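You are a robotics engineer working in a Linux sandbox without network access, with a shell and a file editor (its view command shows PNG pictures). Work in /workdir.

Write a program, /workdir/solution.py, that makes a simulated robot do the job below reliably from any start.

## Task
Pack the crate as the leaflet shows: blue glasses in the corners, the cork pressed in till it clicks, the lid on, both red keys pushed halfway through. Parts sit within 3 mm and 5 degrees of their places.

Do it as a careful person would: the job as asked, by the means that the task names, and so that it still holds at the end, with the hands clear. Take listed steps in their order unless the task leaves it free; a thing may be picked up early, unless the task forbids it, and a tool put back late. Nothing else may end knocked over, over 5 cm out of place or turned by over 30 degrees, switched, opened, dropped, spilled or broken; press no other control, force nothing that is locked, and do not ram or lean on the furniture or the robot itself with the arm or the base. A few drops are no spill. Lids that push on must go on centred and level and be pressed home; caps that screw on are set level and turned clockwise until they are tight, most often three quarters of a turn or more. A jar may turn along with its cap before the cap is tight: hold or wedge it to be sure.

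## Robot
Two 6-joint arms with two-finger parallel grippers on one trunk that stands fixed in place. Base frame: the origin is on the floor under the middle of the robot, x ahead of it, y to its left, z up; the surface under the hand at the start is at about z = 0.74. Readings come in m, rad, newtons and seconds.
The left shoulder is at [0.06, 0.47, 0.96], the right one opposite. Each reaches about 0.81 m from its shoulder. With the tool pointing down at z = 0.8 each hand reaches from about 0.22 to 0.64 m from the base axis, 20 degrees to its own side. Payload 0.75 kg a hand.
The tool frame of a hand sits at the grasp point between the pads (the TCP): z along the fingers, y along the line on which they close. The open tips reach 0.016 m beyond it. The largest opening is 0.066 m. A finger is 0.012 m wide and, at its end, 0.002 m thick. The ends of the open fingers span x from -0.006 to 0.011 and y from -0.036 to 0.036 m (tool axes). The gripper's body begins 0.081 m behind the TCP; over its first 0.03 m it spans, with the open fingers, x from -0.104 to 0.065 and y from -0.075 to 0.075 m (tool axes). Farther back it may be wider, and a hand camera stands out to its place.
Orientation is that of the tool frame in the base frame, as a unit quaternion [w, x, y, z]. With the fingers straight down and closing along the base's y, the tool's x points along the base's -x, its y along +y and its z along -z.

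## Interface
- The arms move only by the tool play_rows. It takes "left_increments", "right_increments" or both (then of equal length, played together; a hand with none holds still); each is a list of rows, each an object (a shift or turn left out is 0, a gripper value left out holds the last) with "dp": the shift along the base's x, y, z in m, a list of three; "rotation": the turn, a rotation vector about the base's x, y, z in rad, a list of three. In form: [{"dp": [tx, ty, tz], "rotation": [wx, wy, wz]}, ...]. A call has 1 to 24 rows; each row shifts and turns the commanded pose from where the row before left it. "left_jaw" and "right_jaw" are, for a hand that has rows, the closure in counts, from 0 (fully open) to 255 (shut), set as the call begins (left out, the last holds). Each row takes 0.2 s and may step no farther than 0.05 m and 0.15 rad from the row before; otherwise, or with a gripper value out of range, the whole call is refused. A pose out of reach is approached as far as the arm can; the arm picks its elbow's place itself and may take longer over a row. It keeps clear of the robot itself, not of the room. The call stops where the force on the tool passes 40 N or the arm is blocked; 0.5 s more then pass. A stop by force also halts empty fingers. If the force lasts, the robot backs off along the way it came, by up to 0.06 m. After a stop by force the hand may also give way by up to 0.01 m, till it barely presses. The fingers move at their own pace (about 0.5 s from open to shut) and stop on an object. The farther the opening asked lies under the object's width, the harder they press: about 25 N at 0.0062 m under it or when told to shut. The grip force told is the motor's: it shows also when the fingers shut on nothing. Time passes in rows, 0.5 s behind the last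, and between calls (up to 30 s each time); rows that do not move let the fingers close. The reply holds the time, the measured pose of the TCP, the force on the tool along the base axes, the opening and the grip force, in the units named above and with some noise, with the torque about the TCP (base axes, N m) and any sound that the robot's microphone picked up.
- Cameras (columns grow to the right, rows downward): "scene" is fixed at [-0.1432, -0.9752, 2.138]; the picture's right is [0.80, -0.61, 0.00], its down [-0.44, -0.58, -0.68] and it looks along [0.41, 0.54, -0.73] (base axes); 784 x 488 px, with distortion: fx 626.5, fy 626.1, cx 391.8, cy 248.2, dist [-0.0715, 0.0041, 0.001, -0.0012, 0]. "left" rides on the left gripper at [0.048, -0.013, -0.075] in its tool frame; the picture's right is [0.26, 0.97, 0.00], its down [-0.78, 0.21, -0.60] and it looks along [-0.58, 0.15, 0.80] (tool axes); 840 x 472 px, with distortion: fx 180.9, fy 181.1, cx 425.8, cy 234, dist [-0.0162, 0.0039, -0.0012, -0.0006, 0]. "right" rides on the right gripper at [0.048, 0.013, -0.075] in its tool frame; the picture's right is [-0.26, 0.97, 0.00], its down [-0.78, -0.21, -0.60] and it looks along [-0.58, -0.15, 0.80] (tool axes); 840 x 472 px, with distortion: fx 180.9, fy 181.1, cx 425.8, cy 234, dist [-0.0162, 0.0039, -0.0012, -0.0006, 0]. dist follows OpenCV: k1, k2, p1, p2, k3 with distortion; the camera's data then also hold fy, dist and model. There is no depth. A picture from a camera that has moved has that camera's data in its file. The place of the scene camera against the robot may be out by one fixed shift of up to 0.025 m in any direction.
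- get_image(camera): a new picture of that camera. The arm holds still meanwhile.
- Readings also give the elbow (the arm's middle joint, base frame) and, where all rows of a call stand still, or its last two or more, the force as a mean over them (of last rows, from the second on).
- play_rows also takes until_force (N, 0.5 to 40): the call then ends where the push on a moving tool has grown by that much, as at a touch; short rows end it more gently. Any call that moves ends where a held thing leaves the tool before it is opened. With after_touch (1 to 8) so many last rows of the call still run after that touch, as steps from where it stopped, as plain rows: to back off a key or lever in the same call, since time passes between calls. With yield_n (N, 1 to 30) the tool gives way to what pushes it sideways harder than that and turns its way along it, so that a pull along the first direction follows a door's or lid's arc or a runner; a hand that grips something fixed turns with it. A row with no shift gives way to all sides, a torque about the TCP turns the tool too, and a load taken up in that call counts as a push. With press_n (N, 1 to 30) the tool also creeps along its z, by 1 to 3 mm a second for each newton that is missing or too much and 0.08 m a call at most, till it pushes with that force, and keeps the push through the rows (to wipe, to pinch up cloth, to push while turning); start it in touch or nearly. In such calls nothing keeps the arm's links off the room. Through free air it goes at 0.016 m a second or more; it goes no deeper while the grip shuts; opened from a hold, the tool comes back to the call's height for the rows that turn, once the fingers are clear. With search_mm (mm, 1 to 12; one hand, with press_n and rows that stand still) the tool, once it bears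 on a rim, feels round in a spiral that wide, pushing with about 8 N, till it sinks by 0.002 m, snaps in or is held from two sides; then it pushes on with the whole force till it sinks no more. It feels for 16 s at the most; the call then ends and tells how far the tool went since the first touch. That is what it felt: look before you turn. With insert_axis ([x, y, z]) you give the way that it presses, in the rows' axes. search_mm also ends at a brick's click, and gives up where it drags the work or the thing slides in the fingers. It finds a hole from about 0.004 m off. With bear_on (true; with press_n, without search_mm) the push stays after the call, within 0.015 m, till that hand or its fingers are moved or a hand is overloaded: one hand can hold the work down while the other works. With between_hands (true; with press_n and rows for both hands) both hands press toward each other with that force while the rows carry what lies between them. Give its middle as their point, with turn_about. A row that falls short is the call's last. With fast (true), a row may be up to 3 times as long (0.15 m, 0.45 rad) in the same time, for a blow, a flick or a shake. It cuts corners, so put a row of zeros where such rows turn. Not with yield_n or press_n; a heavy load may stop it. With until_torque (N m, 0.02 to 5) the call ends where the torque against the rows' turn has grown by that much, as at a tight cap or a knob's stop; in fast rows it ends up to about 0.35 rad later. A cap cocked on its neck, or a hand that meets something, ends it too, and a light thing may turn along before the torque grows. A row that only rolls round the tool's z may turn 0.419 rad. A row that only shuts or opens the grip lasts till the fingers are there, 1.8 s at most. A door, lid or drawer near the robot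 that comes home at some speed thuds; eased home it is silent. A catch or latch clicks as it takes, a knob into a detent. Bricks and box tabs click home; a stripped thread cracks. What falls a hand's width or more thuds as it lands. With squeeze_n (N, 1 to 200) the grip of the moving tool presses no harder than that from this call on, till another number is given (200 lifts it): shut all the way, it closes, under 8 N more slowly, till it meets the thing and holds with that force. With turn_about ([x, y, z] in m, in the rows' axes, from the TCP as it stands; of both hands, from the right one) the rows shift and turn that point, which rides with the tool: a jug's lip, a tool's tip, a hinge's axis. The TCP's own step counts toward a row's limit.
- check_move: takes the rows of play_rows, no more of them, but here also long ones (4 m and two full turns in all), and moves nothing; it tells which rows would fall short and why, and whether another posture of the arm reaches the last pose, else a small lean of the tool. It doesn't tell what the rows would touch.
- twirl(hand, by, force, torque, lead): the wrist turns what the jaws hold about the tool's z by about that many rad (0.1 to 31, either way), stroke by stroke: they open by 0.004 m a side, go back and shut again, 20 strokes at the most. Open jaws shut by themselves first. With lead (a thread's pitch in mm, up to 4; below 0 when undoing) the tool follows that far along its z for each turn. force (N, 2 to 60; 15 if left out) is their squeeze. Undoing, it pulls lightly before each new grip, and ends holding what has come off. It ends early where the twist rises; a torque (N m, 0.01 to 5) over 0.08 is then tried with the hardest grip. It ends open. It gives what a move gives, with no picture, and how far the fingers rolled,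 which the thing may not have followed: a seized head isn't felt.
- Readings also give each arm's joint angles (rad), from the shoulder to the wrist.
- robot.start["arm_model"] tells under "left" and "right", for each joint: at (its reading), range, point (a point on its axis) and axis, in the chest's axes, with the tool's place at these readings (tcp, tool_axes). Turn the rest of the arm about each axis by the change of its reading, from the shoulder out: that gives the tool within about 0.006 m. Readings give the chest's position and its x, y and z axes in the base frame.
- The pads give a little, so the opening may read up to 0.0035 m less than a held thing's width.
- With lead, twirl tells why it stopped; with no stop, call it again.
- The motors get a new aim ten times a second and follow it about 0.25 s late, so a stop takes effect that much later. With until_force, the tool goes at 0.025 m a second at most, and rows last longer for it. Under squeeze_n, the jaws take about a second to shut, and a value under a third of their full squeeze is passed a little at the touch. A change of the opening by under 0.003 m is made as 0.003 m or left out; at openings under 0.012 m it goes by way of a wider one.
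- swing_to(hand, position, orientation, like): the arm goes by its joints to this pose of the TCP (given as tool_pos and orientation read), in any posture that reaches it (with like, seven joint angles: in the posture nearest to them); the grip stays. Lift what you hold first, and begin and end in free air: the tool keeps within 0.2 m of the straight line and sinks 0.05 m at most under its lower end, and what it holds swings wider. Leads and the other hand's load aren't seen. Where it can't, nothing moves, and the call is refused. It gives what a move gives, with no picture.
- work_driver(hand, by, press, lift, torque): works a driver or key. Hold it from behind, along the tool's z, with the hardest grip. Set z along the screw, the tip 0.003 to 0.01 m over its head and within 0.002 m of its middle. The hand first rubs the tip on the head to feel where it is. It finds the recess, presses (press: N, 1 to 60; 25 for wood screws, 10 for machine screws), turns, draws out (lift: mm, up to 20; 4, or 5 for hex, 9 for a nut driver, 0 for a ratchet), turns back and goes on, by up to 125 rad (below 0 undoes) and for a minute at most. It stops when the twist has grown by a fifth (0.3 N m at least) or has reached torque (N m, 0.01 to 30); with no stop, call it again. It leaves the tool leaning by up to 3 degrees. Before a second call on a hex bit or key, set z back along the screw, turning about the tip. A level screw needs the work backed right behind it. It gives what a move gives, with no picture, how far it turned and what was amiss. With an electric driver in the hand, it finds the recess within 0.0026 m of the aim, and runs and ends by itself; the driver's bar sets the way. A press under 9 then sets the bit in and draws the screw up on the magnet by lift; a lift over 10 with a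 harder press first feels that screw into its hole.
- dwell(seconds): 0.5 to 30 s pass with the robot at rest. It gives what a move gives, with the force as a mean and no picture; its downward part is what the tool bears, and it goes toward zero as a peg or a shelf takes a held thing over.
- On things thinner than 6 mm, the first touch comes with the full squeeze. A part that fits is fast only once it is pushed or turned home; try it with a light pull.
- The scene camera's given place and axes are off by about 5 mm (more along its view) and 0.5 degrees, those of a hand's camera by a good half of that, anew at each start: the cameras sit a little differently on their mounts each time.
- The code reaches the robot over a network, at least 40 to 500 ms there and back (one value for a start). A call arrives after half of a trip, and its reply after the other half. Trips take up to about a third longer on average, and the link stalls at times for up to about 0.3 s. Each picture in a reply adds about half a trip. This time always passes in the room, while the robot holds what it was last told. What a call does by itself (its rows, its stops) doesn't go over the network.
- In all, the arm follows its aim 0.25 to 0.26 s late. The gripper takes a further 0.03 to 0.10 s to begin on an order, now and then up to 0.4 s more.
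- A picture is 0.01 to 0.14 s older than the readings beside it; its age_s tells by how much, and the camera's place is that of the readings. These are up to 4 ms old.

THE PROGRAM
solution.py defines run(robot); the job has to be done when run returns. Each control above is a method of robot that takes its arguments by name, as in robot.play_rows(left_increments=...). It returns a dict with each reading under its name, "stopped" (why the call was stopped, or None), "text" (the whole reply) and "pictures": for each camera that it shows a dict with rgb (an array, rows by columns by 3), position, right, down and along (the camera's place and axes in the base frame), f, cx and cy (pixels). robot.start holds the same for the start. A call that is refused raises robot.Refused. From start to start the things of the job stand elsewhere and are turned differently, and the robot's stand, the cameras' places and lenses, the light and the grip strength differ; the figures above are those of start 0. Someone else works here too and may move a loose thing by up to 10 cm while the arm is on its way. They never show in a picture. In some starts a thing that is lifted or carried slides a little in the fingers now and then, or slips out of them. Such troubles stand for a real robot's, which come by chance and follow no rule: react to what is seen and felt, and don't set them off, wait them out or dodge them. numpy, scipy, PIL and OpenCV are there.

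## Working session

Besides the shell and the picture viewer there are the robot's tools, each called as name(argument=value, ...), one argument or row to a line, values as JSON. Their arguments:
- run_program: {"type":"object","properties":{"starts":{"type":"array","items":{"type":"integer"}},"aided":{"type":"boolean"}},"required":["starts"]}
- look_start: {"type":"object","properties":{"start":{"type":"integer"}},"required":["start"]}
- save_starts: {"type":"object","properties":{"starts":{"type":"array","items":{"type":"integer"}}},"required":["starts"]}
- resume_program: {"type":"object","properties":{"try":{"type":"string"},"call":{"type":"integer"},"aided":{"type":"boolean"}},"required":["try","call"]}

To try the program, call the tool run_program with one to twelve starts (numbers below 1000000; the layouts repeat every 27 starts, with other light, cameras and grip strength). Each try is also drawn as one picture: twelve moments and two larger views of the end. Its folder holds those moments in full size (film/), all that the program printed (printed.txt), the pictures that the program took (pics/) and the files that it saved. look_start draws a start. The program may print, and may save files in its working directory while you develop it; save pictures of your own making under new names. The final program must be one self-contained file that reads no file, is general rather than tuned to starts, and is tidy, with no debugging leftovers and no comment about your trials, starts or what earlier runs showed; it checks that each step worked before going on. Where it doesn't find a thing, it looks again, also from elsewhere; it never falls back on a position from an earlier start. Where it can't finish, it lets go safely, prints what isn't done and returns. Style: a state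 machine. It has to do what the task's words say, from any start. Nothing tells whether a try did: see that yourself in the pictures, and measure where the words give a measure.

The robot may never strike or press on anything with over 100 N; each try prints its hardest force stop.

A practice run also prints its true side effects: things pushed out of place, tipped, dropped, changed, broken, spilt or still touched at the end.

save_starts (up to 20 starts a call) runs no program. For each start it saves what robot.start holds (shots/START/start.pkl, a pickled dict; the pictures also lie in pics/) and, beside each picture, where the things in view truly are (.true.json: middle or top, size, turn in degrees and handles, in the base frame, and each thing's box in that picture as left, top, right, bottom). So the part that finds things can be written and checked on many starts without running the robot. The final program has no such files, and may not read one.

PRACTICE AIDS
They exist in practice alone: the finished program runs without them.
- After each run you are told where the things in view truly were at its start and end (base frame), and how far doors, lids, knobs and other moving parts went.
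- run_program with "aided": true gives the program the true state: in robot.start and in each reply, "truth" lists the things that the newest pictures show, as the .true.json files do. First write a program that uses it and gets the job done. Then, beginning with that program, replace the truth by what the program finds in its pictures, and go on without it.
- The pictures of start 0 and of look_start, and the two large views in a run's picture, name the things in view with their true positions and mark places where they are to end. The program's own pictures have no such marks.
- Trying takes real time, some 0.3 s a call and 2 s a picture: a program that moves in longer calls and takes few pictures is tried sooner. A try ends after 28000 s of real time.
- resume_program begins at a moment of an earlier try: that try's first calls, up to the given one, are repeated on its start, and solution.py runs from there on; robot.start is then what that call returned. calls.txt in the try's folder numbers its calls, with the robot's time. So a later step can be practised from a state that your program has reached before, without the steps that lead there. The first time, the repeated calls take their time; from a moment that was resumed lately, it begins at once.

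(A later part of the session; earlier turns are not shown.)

```bash
cd /workdir && cat src/a_head.py src/b_shape.py src/c_view.py
```

```text
"""Packs the crate of the cordial set as its leaflet shows."""
from collections import namedtuple
from copy import copy
from functools import cached_property, lru_cache
from itertools import chain, product

import cv2
import numpy as np
from scipy.optimize import least_squares
from scipy.spatial import ConvexHull, cKDTree
from scipy.spatial.transform import Rotation

MM = 1e-3
DEG = np.pi / 180
TABLE = 0.74
HANDS = ("left", "right")
EX, EY, EZ = np.eye(3)


class Trouble(Exception):
    """A step did not work; the state machine decides what follows."""


# ---------------------------------------------------------------- geometry


def turn(vector):
    """Rotation matrix of a rotation vector."""
    return cv2.Rodrigues(np.asarray(vector, float))[0]


def turn_of(matrix):
    """Rotation vector of a rotation matrix."""
    return Rotation.from_matrix(matrix[:3, :3]).as_rotvec()


def frame(position=(0, 0, 0), rotation=None):
    pose = np.eye(4)
    pose[:3, 3] = position
    if rotation is not None:
        pose[:3, :3] = rotation
    return pose


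def flat(x, y, z=TABLE, yaw=0.0):
    """Pose of an upright thing."""
    return frame((x, y, z), turn(yaw * EZ))


def inverse(pose):
    back = pose[:3, :3].T
    return frame(-back @ pose[:3, 3], back)


def apply(pose, points):
    return np.asarray(points) @ pose[:3, :3].T + pose[:3, 3]


def nudge(step):
    """Pose of six numbers: a shift and a rotation vector."""
    return frame(step[:3], turn(step[3:6]))


def shifted(pose, shift):
    return frame(pose[:3, 3] + shift, pose[:3, :3])


def difference(pose, other):
    """Shift and turn, in the outer axes, that lead from `other` to `pose`."""
    return np.r_[pose[:3, 3] - other[:3, 3], turn_of(pose[:3, :3] @ other[:3, :3].T)]


def stepped(pose, step):
    """The pose after a shift and a turn about its own origin, in the outer axes."""
    return frame(pose[:3, 3] + step[:3], turn(step[3:6]) @ pose[:3, :3])


def yaw_of(pose):
    return np.arctan2(pose[1, 0], pose[0, 0])


def tilt_of(pose):
    return np.arccos(np.clip(pose[2, 2], -1, 1))


def wrap(angle, period=2 * np.pi):
    return (angle + period / 2) % period - period / 2


def unit(vector):
    return vector / np.maximum(np.linalg.norm(vector, axis=-1, keepdims=True), 1e-12)


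def size(vector):
    return float(np.linalg.norm(vector))
# ---------------------------------------------------------------- shapes


def box(xs, ys, zs):
    return np.array(list(product(xs, ys, zs)), float)


def loop(points):
    return [(a, b) for a, b in zip(points, [*points[1:], points[0]])]


def rectangle(x, y, z, centre=(0, 0)):
    return [(centre[0] + a * x, centre[1] + b * y, z) for a, b in ((1, 1), (-1, 1), (-1, -1), (1, -1))]


def circle(radius, z, count=24):
    angles = np.arange(count) * 2 * np.pi / count
    return np.c_[radius * np.cos(angles), radius * np.sin(angles), np.full(count, z)]


def stack(*loops):
    """The edges of a solid through loops with equally many corners."""
    return [edge for points in loops for edge in loop(points)] + [pair for a, b in zip(loops, loops[1:]) for pair in zip(a, b)]


class Shape:
    """A rigid thing, given in millimetres: convex solids, and the edges that show in a picture."""

    def __init__(self, solids, edges=(), opaque=True):
        self.corners = [np.array(solid, float) * MM for solid in solids]
        self.hulls = [ConvexHull(corners) for corners in self.corners]
        faces = [np.unique(hull.equations.round(7), axis=0) for hull in self.hulls]
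        most = max(len(f) for f in faces)
        self.faces = np.array([f[np.arange(most) % len(f)] for f in faces])
        self.edges = np.array(edges, float).reshape(-1, 2, 3) * MM
        self.opaque = opaque
        self.vertices = np.concatenate(self.corners)
        self.low, self.high = self.vertices.min(0), self.vertices.max(0)
        self.middle = (self.low + self.high) / 2
        self.radius = np.linalg.norm(self.vertices - self.middle, axis=1).max()

    def outline(self, eye):
        """The edges to look for from a point of view."""
        return self.edges

    def hides(self, eye, points, margin):
        """Which of the points are out of sight behind the solids, grown by the margin."""
        rays, middle = points - eye, self.middle - eye
        nearest = (rays @ middle / (rays * rays).sum(1)).clip(0, 1)
        close = np.linalg.norm(nearest[:, None] * rays - middle, axis=1) < self.radius + abs(margin)
        if close.any():
            normals, offsets = self.faces[..., :3], self.faces[..., 3]
            start = normals @ eye + offsets - margin
            slope = (rays[close] @ normals.reshape(-1, 3).T).reshape(-1, *start.shape)
            crossing = -start / np.where(np.abs(slope) < 1e-12, 1e-12, slope)
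            entry = np.where(slope < 0, crossing, 0).max(2).clip(0)
            leave = np.where(slope >= 0, crossing, 1).min(2).clip(max=1)
            close[close] = (entry < leave).any(1)
        return close

    def distance(self, points):
        """A lower bound of each point's distance from the solids; negative inside."""
        heights = (points @ self.faces[..., :3].reshape(-1, 3).T).reshape(len(points), *self.faces.shape[:2])
        return (heights + self.faces[..., 3]).max(2).min(1)

    @cached_property
    def wire(self):
        """Points every few millimetres along the creases of the solids."""
        points = [self.vertices]
        for hull in self.hulls:
            for face, (corners, beside) in enumerate(zip(hull.simplices, hull.neighbors)):
                for k, other in enumerate(beside):
                    if other > face and hull.equations[face, :3] @ hull.equations[other, :3] < 0.99:
                        a, b = hull.points[np.delete(corners, k)]
                        points.append(np.linspace(a, b, int(size(b - a) / (5 * MM)) + 2)[1:-1])
        points = np.concatenate(points)
        return points[np.unique((points / (2 * MM)).round(), axis=0, return_index=True)[1]]

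    @cached_property
    def cloud(self):
        """Points spread through the solids, and points spread round them."""
        random = np.random.default_rng(0)
        inner = random.uniform(self.low, self.high, (3000, 3))
        rim = 4 * MM + 0.15 * self.radius
        outer = random.uniform(self.low - rim, self.high + rim, (600, 3))
        return inner[self.distance(inner) < -0.5 * MM][:70], outer[self.distance(outer) > 0]


class Round(Shape):
    """A thing turned on a lathe: runs of (radius, height) that each make a convex solid, and rings."""

    def __init__(self, runs, rings, opaque=True):
        solids = [np.concatenate([circle(*point, 12) for point in run]) for run in runs]
        super().__init__(solids, [edge for ring in rings for edge in loop(circle(*ring))], opaque)
        self.flanks = np.array([pair for run in runs for pair in zip(run, run[1:])], float) * MM

    def outline(self, eye):
        radii, heights = self.flanks[..., 0], self.flanks[..., 1]
        taper = (radii[:, 1] - radii[:, 0]) / (heights[:, 1] - heights[:, 0])
        cosine = (radii[:, 0] + taper * (eye[2] - heights[:, 0])) / max(size(eye[:2]), 1e-6)
        radii = radii * (abs(cosine) < 1)[:, None]
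        sides = []
        for sign in (-1, 1):
            angle = (np.arctan2(eye[1], eye[0]) + sign * np.arccos(cosine.clip(-1, 1)))[:, None]
            sides.append(np.dstack([radii * np.cos(angle), radii * np.sin(angle), np.where(radii > 0, heights, self.middle[2])]))
        return np.concatenate([self.edges, *sides])
# ---------------------------------------------------------------- pictures


Tint = namedtuple("Tint", "hue width saturation value")


class Picture:
    """Colours, and the fields that are worked out from them."""

    def __init__(self, colour):
        self.colour = colour

    def sample(self, pixels, image=None):
        """Colours at an array of rows by columns of pixels."""
        pixels = pixels.astype(np.float32)
        image = self.colour if image is None else image
        return cv2.remap(image, pixels[..., 0], pixels[..., 1], cv2.INTER_LINEAR, borderMode=cv2.BORDER_REPLICATE)

    @lru_cache(maxsize=12)
    def stain(self, tint):
        """How much each pixel has a tint, from 0 to 1."""
        hue, saturation, value = cv2.split(cv2.cvtColor(self.colour, cv2.COLOR_RGB2HSV))
        match = np.minimum.reduce([(tint.width - abs(wrap(hue - tint.hue, 360))) / (0.4 * tint.width),
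                                   (saturation - tint.saturation) / 0.12, (value - tint.value) / 0.04])
        return (match + 0.5).clip(0, 1).astype(np.float32)

    @lru_cache(maxsize=40)
    def grain(self, blur):
        """The direction of the picture's edges as a doubled angle, blurred."""
        if blur:
            return cv2.GaussianBlur(self.grain(0), (0, 0), blur) * max(1.0, 0.8 * blur)
        level = cv2.transform(self.colour, np.array([[1 / 3, 1 / 3, 1 / 3, 0.12]]))
        dx, dy = (cv2.Sobel(self.colour, -1, *order, scale=1 / 8) for order in ((1, 0), (0, 1)))
        xx, yy, xy = (cv2.transform(both, np.ones((1, 3))) for both in (dx * dx, dy * dy, dx * dy))
        return np.dstack([xx - yy, 2 * xy]) / (xx + yy + (0.05 * level) ** 2)[..., None]


class View(Picture):
    """A picture with its lens. `pose` is the camera's place, as well as it is known."""

    def __init__(self, data):
        self.rgb = np.asarray(data["rgb"])
        self.focal = np.array([data["f"], data.get("fy", data["f"])], float)
        self.centre = np.array([data["cx"], data["cy"]], float)
        self.lens = np.array(data.get("dist", np.zeros(5)), float)
        u, _, v = np.linalg.svd(np.array([data["right"], data["down"], data["along"]], float).T)
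        self.pose = frame(data["position"], u @ v)
        self.limits = np.array(self.rgb.shape[1::-1]) - 1
        self.screens = []
        super().__init__(self._balanced())

    def _balanced(self):
        """The picture scaled so that the room's grey is neutral and 0.5 bright."""
        colour = self.rgb.astype(np.float32)
        few = colour[::6, ::6].reshape(-1, 3)
        grey = np.ones(3)
        for spread in (0.3, 0.2, 0.12):
            scaled = few / grey * grey.mean()
            top = scaled.max(1) + 1
            plain = scaled[top - scaled.min(1) < spread * top]
            if len(plain) > 50:
                light = plain.sum(1)
                low, high = np.percentile(light, (60, 90))
                grey = plain[(light >= low) & (light <= high)].mean(0) * grey / grey.mean()
        return cv2.GaussianBlur(colour * (0.5 / grey).astype(np.float32), (0, 0), 0.6)

    def project(self, points):
        """Pixels of points given in the camera's axes."""
        depth = np.maximum(points[..., 2], 1e-4)
        x, y = (points[..., 0] / depth).clip(-4, 4), (points[..., 1] / depth).clip(-4, 4)
        k1, k2, p1, p2, k3 = self.lens.tolist()
        r2 = x * x + y * y
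        radial = 1 + r2 * (k1 + r2 * (k2 + r2 * k3))
        u = x * radial + 2 * p1 * x * y + p2 * (r2 + 2 * x * x)
        v = y * radial + p1 * (r2 + 2 * y * y) + 2 * p2 * x * y
        return np.stack([u * float(self.focal[0]) + float(self.centre[0]), v * float(self.focal[1]) + float(self.centre[1])], -1)

    def pixels(self, points):
        """Pixels of points given in the room's axes."""
        return self.project(apply(inverse(self.pose), points))

    def rays(self, pixels):
        """Lines of sight in the camera's axes."""
        matrix = np.array([[self.focal[0], 0, self.centre[0]], [0, self.focal[1], self.centre[1]], [0, 0, 1]])
        pixels = np.asarray(pixels, float).reshape(-1, 1, 2)
        plain = cv2.undistortPointsIter(pixels, matrix, self.lens, None, None, (3, 30, 1e-8))[:, 0]
        return np.c_[plain, np.ones(len(plain))]

    def on_level(self, pixels, height):
        """Where lines of sight meet a level plane."""
        rays = self.rays(pixels) @ self.pose[:3, :3].T
        return self.pose[:3, 3] + rays * (height - self.pose[2, 3]) / np.minimum(rays[:, 2:], -1e-6)

    def shows(self, points, others=()):
        """Which points, in the camera's axes, lie in the picture and not behind the hands or other shapes."""
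        pixels = self.project(points)
        good = (points[:, 2] > 0.01) & (pixels >= 3).all(1) & (pixels <= self.limits - 3).all(1)
        for shapes, margin in ((self.screens, 1.2 * MM), (others, -0.25 * MM)):
            for shape, pose in shapes:
                back = inverse(pose)
                good[good] = ~shape.hides(back[:3, 3], apply(back, points[good]), margin)
        return good


class Trace:
    """Points along the visible edges of a shape in one view, and the picture's edges near them."""

    def __init__(self, view, shape, seen, others=(), spacing=5.0):
        """`seen` is the shape's pose in the camera's axes; `others` are shapes with such poses."""
        self.view, self.shape = view, shape
        eye = inverse(seen)[:3, 3]
        edges = shape.outline(eye)
        lengths = np.linalg.norm(edges[:, 1] - edges[:, 0], axis=1)
        ranges = np.linalg.norm(edges.mean(1) - eye, axis=1)
        counts = np.clip(np.round(lengths / ranges * view.focal[0] / spacing), lengths > 0, 40).astype(int)
        index = np.repeat(np.arange(len(edges)), counts)
        share = (np.arange(len(index)) - (np.cumsum(counts) - counts)[index] + 0.5) / counts[index]
        points = edges[index, 0] + share[:, None] * (edges[index, 1] - edges[index, 0])
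        good = view.shows(apply(seen, points), others)
        if shape.opaque:
            good[good] = ~shape.hides(eye, points[good], -0.25 * MM)
        self.index, self.share, self.points = index[good], share[good], points[good]
        self.ahead = self.points + 0.5 * MM * unit(edges[self.index, 1] - edges[self.index, 0])
        self.count = len(self.points)

    def locate(self, seen):
        self.origin = self.view.project(apply(seen, self.points))
        self.tangent = unit(self.view.project(apply(seen, self.ahead)) - self.origin)
        self.normal = self.tangent[:, ::-1] * (1, -1)

    def scores(self, poses, blur):
        """How well the picture's edges run along the points, for many poses at once."""
        pixels = self.view.project(spread_out(poses, np.r_[self.points, self.ahead]))
        origin = pixels[:, :self.count]
        along = unit(pixels[:, self.count:] - origin)
        grain = self.view.sample(origin, self.view.grain(blur))
        match = grain[..., 0] * (along[..., 1] ** 2 - along[..., 0] ** 2) - grain[..., 1] * 2 * along[..., 0] * along[..., 1]
        return (match.clip(-0.2, 0.8) * ((origin > 0) & (origin < self.view.limits)).all(2)).mean(1)

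    def search(self, seen, reach):
        """Finds the steps of colour that lie across each point, within reach."""
        self.locate(seen)
        offsets = np.arange(-reach - 1.5, reach + 1.6, 0.5)
        line = self.origin[:, None] + offsets[:, None] * self.normal[:, None]
        profile = sum(self.view.sample(line + k * self.tangent[:, None]) for k in (-1.5, -0.5, 0.5, 1.5)) / 4
        slope = np.linalg.norm(profile[:, 2:] - profile[:, :-2], axis=2)
        before, here, after = slope[:, :-2], slope[:, 1:-1], slope[:, 2:]
        strength = here / (profile[:, 2:-2].mean(2) + 0.12)
        strength = np.where((here >= before) & (here > after), strength**2 / (strength**2 + 0.07**2), 0)
        spots = offsets[2:-2] + 0.25 * (before - after) / np.minimum(before - 2 * here + after, -1e-9)
        best = np.argsort(-strength, axis=1)[:, :6]
        self.spots = np.take_along_axis(spots, best, 1).clip(-reach - 1, reach + 1)
        self.strength = np.take_along_axis(strength, best, 1)
        self.strength[self.strength < 0.08] = 0
        self.weight = np.ones(self.count)
        for a, b in cKDTree(self.origin).query_pairs(3.5):
            gap = abs((self.origin[a] - self.origin[b]) @ self.normal[a])
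            if self.index[a] != self.index[b] and 0.4 < gap < 2.2 and abs(self.tangent[a] @ self.tangent[b]) > 0.9:
                self.weight[[a, b]] = 0.15

    def offsets(self, seen):
        return ((self.view.project(apply(seen, self.points)) - self.origin) * self.normal).sum(1)

    def pull(self, offsets, width):
        """For each point, how far the likely step lies from it, and how sure that is."""
        gaps = self.spots - offsets[:, None]
        odds = self.strength * np.exp(-0.5 * (gaps / width) ** 2)
        total = odds.sum(1)
        return (odds * gaps).sum(1) / (total + 1e-9), self.weight * total / (total + 0.15)


class Patch:
    """Points that should have a shape's tint in one view, and points round it that should not."""

    def __init__(self, view, shape, tint, seen, others=()):
        self.view, self.image = view, view.stain(tint)
        inner, outer = shape.cloud
        eye = inverse(seen)[:3, 3]
        outer = outer[~shape.hides(eye, eye + 3 * (outer - eye), 0.006 * size(eye))][:70]
        self.inner, self.outer = (points[view.shows(apply(seen, points), others)] for points in (inner, outer))
        self.share = len(self.inner) / len(inner)

    def means(self, poses):
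        """The mean tint inside and outside, for many poses at once."""
        return [self.view.sample(self.view.project(spread_out(poses, points)), self.image).mean(1)
                if len(points) > 3 else np.zeros(len(poses)) for points in (self.inner, self.outer)]


def spread_out(poses, points):
    """The points under each of many poses."""
    return (points @ poses[:, :3, :3].transpose(0, 2, 1) + poses[:, None, :3, 3]).astype(np.float32)


def hunt(sights, spread, tint=None, count=500):
    """Searches for the six numbers x at which shapes best match pictures; gives a few, best first.

    A sight is (view, shape, outer, inner, others): the shape's pose in the camera's axes is outer x inner.
    """
    random = np.random.default_rng(count)
    traces = [(Trace(view, shape, outer @ inner, others, 9.0), outer, inner) for view, shape, outer, inner, others in sights]
    traces = [entry for entry in traces if entry[0].count >= 3]
    patches = [(Patch(view, shape, tint, outer @ inner, others), outer, inner) for view, shape, outer, inner, others in sights if tint]
    steps = random.normal(size=(2 * count, 6)) * spread
    steps[0] = 0
    for blur, shrink, colour in ((4, 0.35, 0.6), (2.5, 0.17, 0.4), (1.6, 0.08, 0.3), (1.1, 0, 0.2)):
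        moves = np.tile(np.eye(4), (len(steps), 1, 1))
        moves[:, :3, :3], moves[:, :3, 3] = Rotation.from_rotvec(steps[:, 3:]).as_matrix(), steps[:, :3]
        score = -0.002 * ((steps / spread) ** 2).sum(1)
        for trace, outer, inner in traces:
            score += trace.scores(outer @ moves @ inner, blur) * trace.count / sum(t.count for t, _, _ in traces)
        for patch, outer, inner in patches:
            inside, outside = patch.means(outer @ moves @ inner)
            score += colour * (inside - 0.7 * outside) * patch.share / (sum(p.share for p, _, _ in patches) + 1e-6)
        best = steps[np.argsort(-score)[:count // 20]]
        steps = np.r_[best, best[random.integers(len(best), size=count)] + random.normal(size=(count, 6)) * spread * shrink]
    return best


class Fit:
    """Fits numbers, each with a prior spread about zero, so that shapes lie on a picture's edges.

    `scene(x)` lists (view, shape, pose in that camera's axes, other shapes that may hide it).
    """

    def __init__(self, scene, spread, start=None):
        self.scene, self.spread = scene, np.array(spread, float)
        self.x = np.zeros(len(self.spread)) if start is None else np.array(start, float)
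        self.support, self.count, self.supports = 0.0, 0, []
        self.covariance = np.diag(self.spread**2)

    def refine(self, reaches=(6, 3)):
        for reach in reaches:
            parts = self.scene(self.x)
            traces = [Trace(view, shape, seen, others) for view, shape, seen, others in parts]
            used = [k for k, trace in enumerate(traces) if trace.count >= 3]
            if not used:
                self.support, self.count, self.supports, self.traces = 0.0, 0, [0.0] * len(parts), traces
                return self
            for k in used:
                traces[k].search(parts[k][2], reach)

            def offsets(x):
                now = self.scene(x)
                return [traces[k].offsets(now[k][2]) for k in used]

            base = np.concatenate(offsets(self.x))
            slopes = np.array([(np.concatenate(offsets(self.x + step)) - base) * 100 for step in np.diag(self.spread) / 100]).T
            for width in np.geomspace(max(reach / 2, 0.8), max(reach / 8, 0.6), 7):
                pulls = [traces[k].pull(offset, width) for k, offset in zip(used, offsets(self.x))]
                gaps, weights = (np.concatenate(part) for part in zip(*pulls))
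                weighted = slopes.T * weights / (1.5 * width) ** 2
                normal = weighted @ slopes + np.eye(len(self.x))
                self.x = self.x + self.spread * np.linalg.solve(normal, weighted @ gaps - self.x / self.spread)
        self.covariance = np.linalg.inv(normal) * np.outer(self.spread, self.spread)
        self.supports = [0.0] * len(parts)
        for k, (_, weight) in zip(used, pulls):
            self.supports[k] = weight.sum() / traces[k].weight.sum()
        self.traces, self.count = traces, len(weights)
        self.support = weights.sum() / sum(traces[k].weight.sum() for k in used)
        return self
```

```bash
cd /workdir && cat src/d_models.py src/e_arm.py src/f_calib.py
```

```text
# ---------------------------------------------------------------- the things, in millimetres

FLOOR, WALL_TOP, POST_SHOULDER, LID_TOP, POST_TOP = 7.5, 51.0, 81.0, 89.0, 115.7
PITCH, TENON, CORK_SEAT = 55.0, 94.5, 49.2
BOARD, RAIL_TOP, RACK_SLOTS, TRAY_FLOOR = 8.0, 22.7, -11.6 + 34 * np.arange(4), 4.0


def crate_shape():
    """Origin under its middle; the posts stand on its y axis."""
    wall, chamfer, hole = WALL_TOP, POST_TOP - 4.2, 106.3
    solids = [box((-90, 90), (-90, 90), (0, FLOOR))]
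    edges = stack(rectangle(90, 90, 0), rectangle(90, 90, wall)) + stack(rectangle(81, 81, FLOOR), rectangle(81, 81, wall))
    for a, b in product((-1, 1), repeat=2):
        for at in (b * PITCH / 2 - 1.9, b * PITCH / 2 + 1.9):
            edges += [((81 * a, at, 10), (81 * a, at, 46)), ((at, 81 * a, 10), (at, 81 * a, 46))]
        near, far = (30 * a, 90 * b), (30 * a, 99 * b)
        edges += loop([(*far, 0), (*far, POST_SHOULDER), (*near, POST_SHOULDER), (*near, wall)])[:3]
        for y in (90 * b, 99 * b):
            edges += [((15 * a, y, POST_SHOULDER), (30 * a, y, POST_SHOULDER)), ((15 * a, y, POST_SHOULDER), (15 * a, y, chamfer))]
    for b in (-1, 1):
        post, top = (90 * b, 99 * b), rectangle(13, 2.5, POST_TOP, (0, TENON * b))
        solids += [box((-90, 90), (81 * b, 90 * b), (0, wall)), box((81 * b, 90 * b), (-90, 90), (0, wall)),
                   box((-30, 30), post, (0, POST_SHOULDER)), box((-15, 15), post, (0, LID_TOP)),
                   box((-15, -6.4), post, (0, chamfer)), box((6.4, 15), post, (0, chamfer)),
                   [*box((-15, 15), post, (hole, chamfer)), *top]]
        edges += loop(top) + [((-30, 99 * b, 0), (30, 99 * b, 0))]
        for y in post:
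            edges += loop([(-6.4, y, LID_TOP), (6.4, y, LID_TOP), (6.4, y, hole), (-6.4, y, hole)]) + [((-15, y, chamfer), (15, y, chamfer))]
    return Shape(solids, edges)


def divider_shape(slots_up):
    """Origin under its middle; it runs along its y axis."""
    half = [(23.8, 42), (25.7, 35), (25.7, 20.5), (29.3, 20.5), (29.3, 35), (31.2, 42), (81.5, 42), (84, 35), (84, 7), (81.5, 0)]
    profile = [(y, z if slots_up else 42 - z) for y, z in half + [(-y, z) for y, z in half[::-1]]]
    faces = [[(x, y, z) for y, z in profile] for x in (-1.5, 1.5)]
    return Shape([faces[0] + faces[1]], loop(faces[0]) + loop(faces[1]))


def rack_shape():
    """Origin under the middle of its board; the rails run along its y axis."""
    solids, edges = [box((-103.5, 103.5), (-109, 109), (0, BOARD))], stack(rectangle(103.5, 109, 0), rectangle(103.5, 109, BOARD))
    for x, b in product(RACK_SLOTS, (-1, 1)):
        solids.append(box((x + 2.4 * b, x + 8 * b), (-70, 70), (BOARD, RAIL_TOP)))
        edges += loop(rectangle(2.8, 70, RAIL_TOP, (x + 5.2 * b, 0))) + [((x + 8 * b, -70, BOARD), (x + 8 * b, 70, BOARD))]
    return Shape(solids, edges)


def lid_shape():
    """Origin under its middle; the slots lie on its y axis."""
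    edges = stack(rectangle(90.2, 112.2, 0), rectangle(90.2, 112.2, 7.8)) + stack(rectangle(49.8, 8.8, 8), rectangle(49.6, 8.6, 33.6))
    for b in (-1, 1):
        edges += loop(rectangle(15.8, 5.2, 7.8, (0, TENON * b)))
    return Shape([box((-90, 90), (-112, 112), (0, 7.8)), box((-49.6, 49.6), (-8.6, 8.6), (0, 33.6))], edges)


def key_shape():
    """Origin at its middle; it runs along its y axis."""
    loops = [[(a * x, y, b * z) for a, b in ((1, 1), (-1, 1), (-1, -1), (1, -1))]
             for x, y, z in ((4, -27, 6), (6, -20, 8), (6, 20, 8), (4, 27, 6))]
    return Shape([np.concatenate(loops)], stack(*loops))


def leaflet_shape():
    """Origin at the middle of its foot; it leans back along its x axis."""
    sheet = [(height * np.sin(0.5), y, 1 + height * np.cos(0.5)) for y, height in ((-210, 0), (210, 0), (210, 297), (-210, 297))]
    return Shape([sheet + [(145, y, z) for y in (-210, 210) for z in (0, 260)]], loop(sheet))


def joined(parts):
    """One shape of several, each with a pose."""
    return Shape([apply(pose, corners) / MM for shape, pose in parts for corners in shape.corners],
                 np.concatenate([apply(pose, shape.edges) / MM for shape, pose in parts]))


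CRATE, RACK, LID, KEY, LEAFLET = crate_shape(), rack_shape(), lid_shape(), key_shape(), leaflet_shape()
STAND = Shape([box((80, 183), (-620, 620), (0, 96))])  # the front of the block that carries the arms
TRAY = Shape([box((70 * a, 73 * a), (-140, 140), (0, 12)) for a in (-1, 1)] + [box((-73, 73), (137 * a, 140 * a), (0, 12)) for a in (-1, 1)]
             + [box((-73, 73), (-140, 140), (0, TRAY_FLOOR))])
SLOTS_UP, SLOTS_DOWN = divider_shape(True), divider_shape(False)
FLASK = Round([[(23.3, 0), (23.3, 34.5), (12.4, 46)], [(12.4, 46), (12.4, 57.2)]], [(23.3, 0), (23.3, 34.5), (12.4, 57.2), (9.4, 57.2)])
CORKED = Round([[(23.3, 0), (23.3, 34.5), (12.4, 46)], [(12.4, 46), (12.4, 69.2)]], [(23.3, 0), (23.3, 34.5), (12.4, 57.2), (12.4, 69.2)])
CORK_RUNS = [(8, 0), (8.8, 8)], [(12.4, 8), (12.4, 20)]
CORK, CORK_PLUG, CORK_HEAD = Round(CORK_RUNS, [(8, 0), (12.4, 8), (12.4, 20)]), Round(CORK_RUNS[:1], []), Round(CORK_RUNS[1:], [])
GLASS = Round([[(18, 0), (21.2, 70)]], [(21.2, 70), (18.9, 70), (15, 7.8), (18, 0)], opaque=False)

FINGER_POINTS = np.array([
    (10.8, -0.3, 14.8), (-1.1, -0.4, 15.1), (-23.7, 5.7, -48.4), (8.5, 1.8, 14.7), (19.3, 24.2, -38.4), (2.3, 1.5, -2.5),
    (-16.6, 6.6, -56.0), (10.4, 5.6, -43.8), (15.0, 7.1, -56.0), (18.8, 7.8, -59.0), (18.8, 7.8, -70.4), (19.2, 25.9, -59.1),
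    (19.0, 26.1, -70.4), (-18.1, 7.1, -60.0), (-18.1, 7.0, -70.5), (12.0, 7.6, -62.3), (0.2, 7.4, -62.3), (-11.4, 7.2, -62.3)])
KNUCKLE = np.array([(24 + 6.5 * np.cos(a), y, -52.5 + 7 * np.sin(a)) for a in np.arange(10) * np.pi / 5 for y in (7, 26.5)])
BLADE = np.array([*box((-1.5, 11), (0, 2), (15.5,)), (21.5, 5, -38), (21.5, 25, -38), (-26, 6, -50), *box((-32,), (9, 26), (-52,)),
                  *box((-22, 21), (8, 26), (-72,))])
PAD = np.array([5, 0, 12]) * MM
HAND_BODY = Shape([box((-24, 18), (-76, 76), (-98, -70)), box((-42, 31), (-25, 25), (-145, -90)), box((18, 66), (-24, 24), (-94, -71)),
                   [*box((-112, -42), (-23, 23), (-140,)), (-112, 23, -100), (-112, -23, -100), *box((-100, -58), (-23, 23), (-94,))],
                   box((-36, 36), (-36, 36), (-225, -145))])


def both_fingers(points, opening):
    """The points of the finger on the +y side, and their mirror image, at an opening in metres."""
    points = np.asarray(points, float) + (0, opening / MM / 2, 0)
    return [points, points * (1, -1, 1)]


def finger_marks(points=FINGER_POINTS):
    """The fingers' edges and screw holes that their own camera sees."""
    edges = [points[[a, b]] for a, b in ((0, 1), (1, 2), (3, 4), (5, 6), (5, 7), (6, 8), (9, 10), (11, 12), (13, 14))]
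    return edges + [edge for centre in points[15:] for edge in loop(centre + circle(1.15, 0, 6)[:, [0, 2, 1]])]


@lru_cache(maxsize=None)
def fingers(millimetres):
    """Both fingers at an opening, as solids."""
    return Shape(both_fingers(BLADE, millimetres * MM) + both_fingers(KNUCKLE, millimetres * MM))


def marked_fingers(opening, points=FINGER_POINTS):
    """Both fingers at an opening, with the marks by which the camera's mounting is measured."""
    solids = both_fingers(KNUCKLE * (0.95, 1, 1), opening) + both_fingers(box((-17, 19), (8.6, 25), (-70, -60)), opening)
    return Shape(solids, np.concatenate(both_fingers(finger_marks(points), opening)))
# ---------------------------------------------------------------- arms

UPPER_ARM, ELBOW_OFFSET, FOREARM, WRIST = 0.30594, 0.1974, 0.3, 0.1997
JOINT_LOW = np.array([-3.0, -1.7, 0.3, -2.6, 0.15, -2.9])
JOINT_HIGH = np.array([3.0, 1.205, 3.0, 2.6, 2.1, 2.9])
TURNABOUT = np.array([1, 1, 3, 2, 2, 2]) * MM
STIFFNESS = np.array([240, 240, 200, 140, 140, 100])
FULL_OPENING = 0.066
FLICK = np.array([0, 0, 0, 0, 0, 0.017])  # more than the dead band of the robot's own solver, which then solves anew


def about_z(angle):
    c, s = np.cos(angle), np.sin(angle)
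    return np.array([[c, -s, 0], [s, c, 0], [0, 0, 1]])


def about_y(angle):
    c, s = np.cos(angle), np.sin(angle)
    return np.array([[c, 0, s], [0, 1, 0], [-s, 0, c]])


def pointing(heading, lean=0.0, roll=0.0):
    """Tool axes: fingers down, leaning towards the heading, then rolled about themselves."""
    return about_z(heading) @ about_y(np.pi - lean) @ about_z(roll)


class Arm:
    """One arm. It takes and gives true poses; the motors' readings and soft joints stay inside."""

    def __init__(self, robot, hand):
        self.robot, self.hand = robot, hand
        self.side = 1 if hand == "left" else -1
        self.shoulder = np.array([0.06, 0.47 * self.side, 0.96])
        self.signs = np.array([-1, 1, 1, -1, 1, -1]) if hand == "left" else np.ones(6)
        self.errors = np.zeros(9)
        axes = np.array([[0.256 * self.side, 0.96666, 0], [-0.7759, 0.20527 * self.side, -0.5965], [-0.5765, 0.1531 * self.side, 0.8026]])
        self.mount = frame((0.048, -0.013 * self.side, -0.075), turn(turn_of(axes.T)))
        self.learnt = np.zeros((2, 6))
        self.slack = np.zeros(6)
        self.aim = self.view = None
        self.calls = 0  # since the robot's aim was last known exactly; it drifts a little with each
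        self.heard, self.gentle = "", False
        self._read(robot.start)
        self.told_mount = inverse(self._forward(self.joints)) @ View(robot.start["pictures"][hand]).pose

    # -- kinematics

    def _forward(self, joints):
        waist = about_z(joints[0])
        forearm = waist @ about_y(joints[1] + joints[2])
        axes = forearm @ about_z(joints[3]) @ about_y(joints[4]) @ about_z(joints[5])
        upper = waist @ about_y(joints[1] + ELBOW_OFFSET)[:, 2]
        return frame(self.shoulder + UPPER_ARM * upper + FOREARM * forearm[:, 2] + WRIST * axes[:, 2], axes)

    def _jacobian(self, joints, point=(0, 0, 0)):
        here = self._forward(joints) @ frame(point)
        return np.array([difference(self._forward(joints + step) @ frame(point), here) for step in np.eye(6) * 1e-5]).T / 1e-5

    def pose_at(self, joints, errors=None):
        """The tool's true pose at these readings; `errors` are joint offsets and the stand's shift."""
        errors = self.errors if errors is None else errors
        return shifted(self._forward(joints + errors[:6]), errors[6:])

    @property
    def pose(self):
        return self.pose_at(self.joints)

    def stretch(self, pose):
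        """Distance from the shoulder to the wrist."""
        return size(pose[:3, 3] - WRIST * pose[:3, 2] - self.shoulder - self.errors[6:])

    def solve(self, pose, reach=0.603):
        """The readings at which the tool truly has this pose, or None."""
        wrist = pose[:3, 3] - WRIST * pose[:3, 2] - self.shoulder - self.errors[6:]
        span = size(wrist)
        if not 0.12 < span < reach:
            return None
        waist, slope = np.arctan2(wrist[1], wrist[0]), np.arccos(wrist[2] / span)
        upper = slope - np.arccos((UPPER_ARM**2 + span**2 - FOREARM**2) / (2 * UPPER_ARM * span)) - ELBOW_OFFSET
        fore = slope + np.arccos((FOREARM**2 + span**2 - UPPER_ARM**2) / (2 * FOREARM * span))
        rest = (about_z(waist) @ about_y(fore)).T @ pose[:3, :3]
        angles = np.arctan2(rest[1, 2], rest[0, 2]), np.arccos(np.clip(rest[2, 2], -1, 1)), np.arctan2(rest[2, 1], -rest[2, 0])
        joints = np.array([waist, upper, fore - upper, *angles]) - self.errors[:6]
        return joints if (joints > JOINT_LOW).all() and (joints < JOINT_HIGH).all() else None

    def strain(self, pose):
        """How awkward a pose is: 0 for an easy one, infinite for one out of reach."""
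        joints, stretch = self.solve(pose, 0.6), self.stretch(pose)
        if joints is None or stretch < 0.27 or joints[4] < 0.25:
            return np.inf
        excess = [(stretch - 0.56) / 0.025, (0.38 - stretch) / 0.05, (0.9 - joints[4]) / 0.4, (abs(joints[5]) - 1.6) / 1.0]
        return (np.clip(excess, 0, None) ** 2).sum()

    def heading(self, point):
        return np.arctan2(point[1] - self.shoulder[1], point[0] - self.shoulder[0])

    # -- soft joints

    def _read(self, reply):
        joints = np.delete(reply[self.hand + "_joint angles"], 2) * self.signs
        miss = reply[self.hand + "_tool_pos"] - self._forward(joints)[:3, 3]
        self.joints = joints + np.linalg.pinv(self._jacobian(joints)[:3], 0.05) @ miss
        self.opening = reply[self.hand + "_grip_width"]
        self.force = np.array(reply[self.hand + "_force"])
        self.heard += str(reply.get("heard") or "")
        self.reply = reply

    def _lag(self, joints, slack):
        """How far the aim must lead each joint; `slack` is -1 or 1 for a joint that moves that way."""
        forearm = FOREARM * np.sin(joints[1] + joints[2])
        wrist = UPPER_ARM * np.sin(joints[1] + ELBOW_OFFSET) + forearm
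        back = np.array([-2.7, -3.6 - 85 * wrist, -6.6 - 25 * forearm, -2.5, -5, -3]) * MM + self.learnt[0]
        ahead = np.array([2.9, 8 - 25 * wrist, 1, 2.3, 1, 3.2]) * MM + self.learnt[1]
        return (back + ahead) / 2 + slack * (ahead - back) / 2

    def _send(self, aims, **options):
        """Plays the aims as rows, split where one would be too long."""
        rows = []
        for aim in aims:
            step = difference(self._forward(aim), self._forward(self.aim))
            count = int(max(size(step[:3]) / 0.049, size(step[3:]) / 0.147)) + 1
            rows += [{"dp": (step[:3] / count).tolist(), "rotation": (step[3:] / count).tolist()}] * count
            self.aim = aim
        for first in range(0, len(rows), 24):
            self._read(self.robot.play_rows(**{self.hand + "_increments": rows[first:first + 24]}, **options))
            self.calls += 1
            if self.reply["stopped"]:
                self.slack = np.zeros(6)
                self.aim = self.joints + self._lag(self.joints, self.slack)
                raise Trouble(f"the {self.hand} arm was stopped: {self.reply['stopped']}")

    def follow(self, path, free=True):
        """Goes along a list of readings, leading each joint by its lag."""
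        before, aims, travel = self.joints, [], np.zeros(6)
        extra = self.aim - before - self._lag(before, self.slack)
        for joints in path:
            step = joints - before
            travel = np.where(step * travel < 0, 0, travel) + step
            slack = (self.slack + step / TURNABOUT).clip(-1, 1)
            if not aims and abs(slack - self.slack)[1] > 0.7:
                aims += [before + self._lag(before, 0.85 * slack) + extra] * 2
            extra = extra * np.exp(-abs(step) / 0.04)
            self.slack, before = slack, joints
            aims.append(joints + self._lag(joints, slack) + extra)
        self._send(aims + aims[-1:])
        self.short = size(difference(self.pose_at(path[-1]), self.pose)[:3])
        if self.short > 0.025:
            self.swing(self.joints)
            raise Trouble(f"the {self.hand} arm fell short")
        if free and abs(travel[1]) > 0.05:
            self.learnt[int(travel[1] > 0), 1] += 0.4 * np.clip(path[-1][1] - self.joints[1], -0.02, 0.02)

    def line(self, pose, pace=0.015, free=True):
        """Moves the tool straight to a pose, by `pace` a row."""
        here = self.pose
        step = difference(pose, here)
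        count = int(max(size(step[:3]) / pace, size(step[3:]) / (5 * pace))) + 1
        path = [self.solve(stepped(here, step * (k + 1) / count), 0.6055) for k in range(count)]
        if any(joints is None for joints in path):
            raise Trouble(f"the {self.hand} arm cannot go straight there")
        self.follow(path, free)

    def sweep(self, start, goal):
        """Readings on the way between two sets of them, eased at both ends."""
        step = difference(self.pose_at(goal), self.pose_at(start))
        count = int(max(size(step[:3]) / 0.028, size(step[3:]) / 0.1, size(goal - start) / 0.13)) + 2
        share = np.arange(1, count + 1) / count
        return list(start + np.outer(share - np.sin(2 * np.pi * share) / 14, goal - start))

    def creep(self, pose, point, across=0.9 * MM, lever=0.03):
        """Comes down onto a pose in small steps, unless held up, while the wrist takes out the sideways miss at a point of the tool."""
        scale, owed = np.array([1, 1, 0.1]), 0
        for _ in range(12):
            here = self.pose @ frame(point)
            miss = difference(pose @ frame(point), here)
            if miss[2] > -1.2 * MM and size(miss[:2]) + lever * abs(miss[5]) < across or owed > 8 * MM:
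                break
            slopes = self._jacobian(self.joints + self.errors[:6], point)
            onward = np.r_[miss[:2] * (size(miss[:2]) > 3 * MM), np.clip(miss[2] + 0.8 * MM, -2.5 * MM, 0), 0, 0, 0]
            step = np.linalg.solve(slopes.T @ slopes + 0.02**2 * np.eye(6), slopes.T @ onward)
            wrist, wanted = slopes[[0, 1, 5], 3:] * scale[:, None], (miss - onward)[[0, 1, 5]] * scale
            step[3:] += 0.6 * np.linalg.solve(wrist.T @ wrist + 0.03**2 * np.eye(3), wrist.T @ wanted).clip(-0.02, 0.02)
            aim = self.aim + step
            self._send([aim - FLICK, aim, aim])
            owed = max(owed + apply(self.pose, point)[2] - here[2, 3] - onward[2], 0)
            across += 0.05 * MM

    def press(self, force, point):
        """Bears straight down at a point of the tool for a moment."""
        rest = self.aim
        give = -force * self._jacobian(self.joints + self.errors[:6], point)[2] / STIFFNESS
        self._send([rest + give * share for share in (*np.arange(1, 9) / 8, 1, 1, 1, 0.6, 0.3, 0, 0)])

    def swing(self, joints):
        """Lets the robot swing the arm through free air, which also makes its aim known."""
        aim = joints + self._lag(joints, 0)
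        pose, like = self._forward(aim), np.insert(aim * self.signs, 2, 0)
        quaternion = np.roll(Rotation.from_matrix(pose[:3, :3]).as_quat(), 1)
        self._read(self.robot.swing_to(hand=self.hand, position=pose[:3, 3].tolist(), orientation=quaternion.tolist(), like=like.tolist()))
        self.aim, self.slack, self.calls = aim, np.zeros(6), 0

    def jaws(self, opening, gently=False):
        options = {self.hand + "_jaw": int(np.clip(round(255 * (1 - opening / FULL_OPENING)), 0, 255))}
        if gently != self.gentle:
            options["squeeze_n"], self.gentle = 10 if gently else 200, gently
        self._send([self.aim] * (8 if gently else 4), **options)

    def grips(self, width):
        return max(width - 4.5 * MM, 0.6 * MM) < self.opening < width + 3.5 * MM and self.reply[self.hand + "_finger_force"] > 3

    # -- camera

    def look(self):
        view = View(self.robot.get_image(camera=self.hand)["pictures"][self.hand])
        crept = difference(view.pose @ inverse(self.told_mount), self._forward(self.joints))
        self.joints = self.joints + np.linalg.pinv(self._jacobian(self.joints), 0.01) @ crept
        self.view = self.place_view(view, self.joints, self.opening)
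        return view

    def place_view(self, view, joints, opening):
        """Gives a view its camera's pose, as far as the arm's errors are known by now."""
        view.arm, view.joints, view.opening = self, joints, opening
        view.pose = self.pose_at(joints) @ self.mount
        view.screens = [(fingers(round(opening / MM)), inverse(self.mount))]
        return view
# ---------------------------------------------------------------- calibration

Sighting = namedtuple("Sighting", "arm joints seen root landmark")


def refit(sights, spread, starts, reaches=(6, 3, 2.5)):
    """The best edge fit of a hunt's sights from several starting points."""
    def scene(x):
        return [(view, shape, outer @ nudge(x) @ inner, others) for view, shape, outer, inner, others in sights]
    fits = [Fit(scene, spread, start).refine(reaches[:-1]) for start in starts]
    return max(fits, key=lambda fit: fit.support).refine(reaches[-1:])


def measure_mount(arm, views):
    """Finds where the camera truly sits on the gripper, from the fingers in its pictures."""
    shape = marked_fingers(arm.opening)
    for view in views:
        view.screens = []
    sights = [(view, shape, inverse(arm.mount), np.eye(4), ()) for view in views]
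    spread = np.r_[[3 * MM] * 3, [0.25 * DEG] * 3]
    fit = refit(sights, spread, hunt(sights, spread)[[0, 4, 12]])
    if fit.support > 0.45:
        lopsided = np.array([0.25 * MM, -0.35 * MM * arm.side, 0, -0.05 * DEG * arm.side, -0.2 * DEG, 0])
        arm.mount = nudge(lopsided) @ inverse(nudge(fit.x)) @ arm.mount
    return fit


class Calibration:
    """Finds both arms' joint offsets from their pictures of things that stand level and still."""

    SPREAD = np.r_[np.array([1, 1, 1, 4, 4, 4]) * DEG, [10 * MM] * 3]

    def __init__(self, arms):
        self.arms, self.sightings, self.landmarks = arms, [], []

    def locate(self, view, shape, pose, spread, tint=None, others=()):
        """A sighting's numbers: the shape's pose in the camera's axes, and the root of its weight."""
        pivot = inverse(view.arm.mount)
        sights = [(view, shape, pivot, inverse(view.pose @ pivot) @ pose, others)]
        fit = refit(sights, 2 * spread + np.r_[[4 * MM] * 3, [2 * DEG] * 3], hunt(sights, spread, tint)[[0, 8]])
        floor = np.diag(np.r_[[0.4 * MM] * 3, [0.1 * DEG] * 3] ** 2)
        root = np.linalg.cholesky(np.linalg.inv(fit.covariance + floor)).T
        return nudge(fit.x) @ sights[0][3], root, fit

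    def add(self, view, seen, root):
        """Enters a sighting of the newest landmark."""
        self.sightings.append(Sighting(view.arm, view.joints, seen, root, len(self.landmarks) - 1))
        self.solve()

    def solve(self):
        arms = list(self.arms)

        def places(x):
            return [stepped(pose, [*step[:2], 0, 0, 0, step[2]]) for pose, step in zip(self.landmarks, x[18:].reshape(-1, 3))]

        def misses(x):
            poses = places(x)
            errors = {arm: x[9 * k:9 * k + 9] for k, arm in enumerate(arms)}
            gaps = [s.root @ difference(inverse(s.arm.pose_at(s.joints, errors[s.arm])) @ poses[s.landmark] @ inverse(s.seen), np.eye(4))
                    for s in self.sightings]
            return np.r_[np.ravel(gaps), x[:18] / np.tile(self.SPREAD, 2), x[18:]]

        start = np.r_[arms[0].errors, arms[1].errors, np.zeros(3 * len(self.landmarks))]
        result = least_squares(misses, start, x_scale=0.01, loss="soft_l1", f_scale=2.0, max_nfev=15)
        self.landmarks = places(result.x)
        for k, arm in enumerate(arms):
            arm.errors = result.x[9 * k:9 * k + 9]
```

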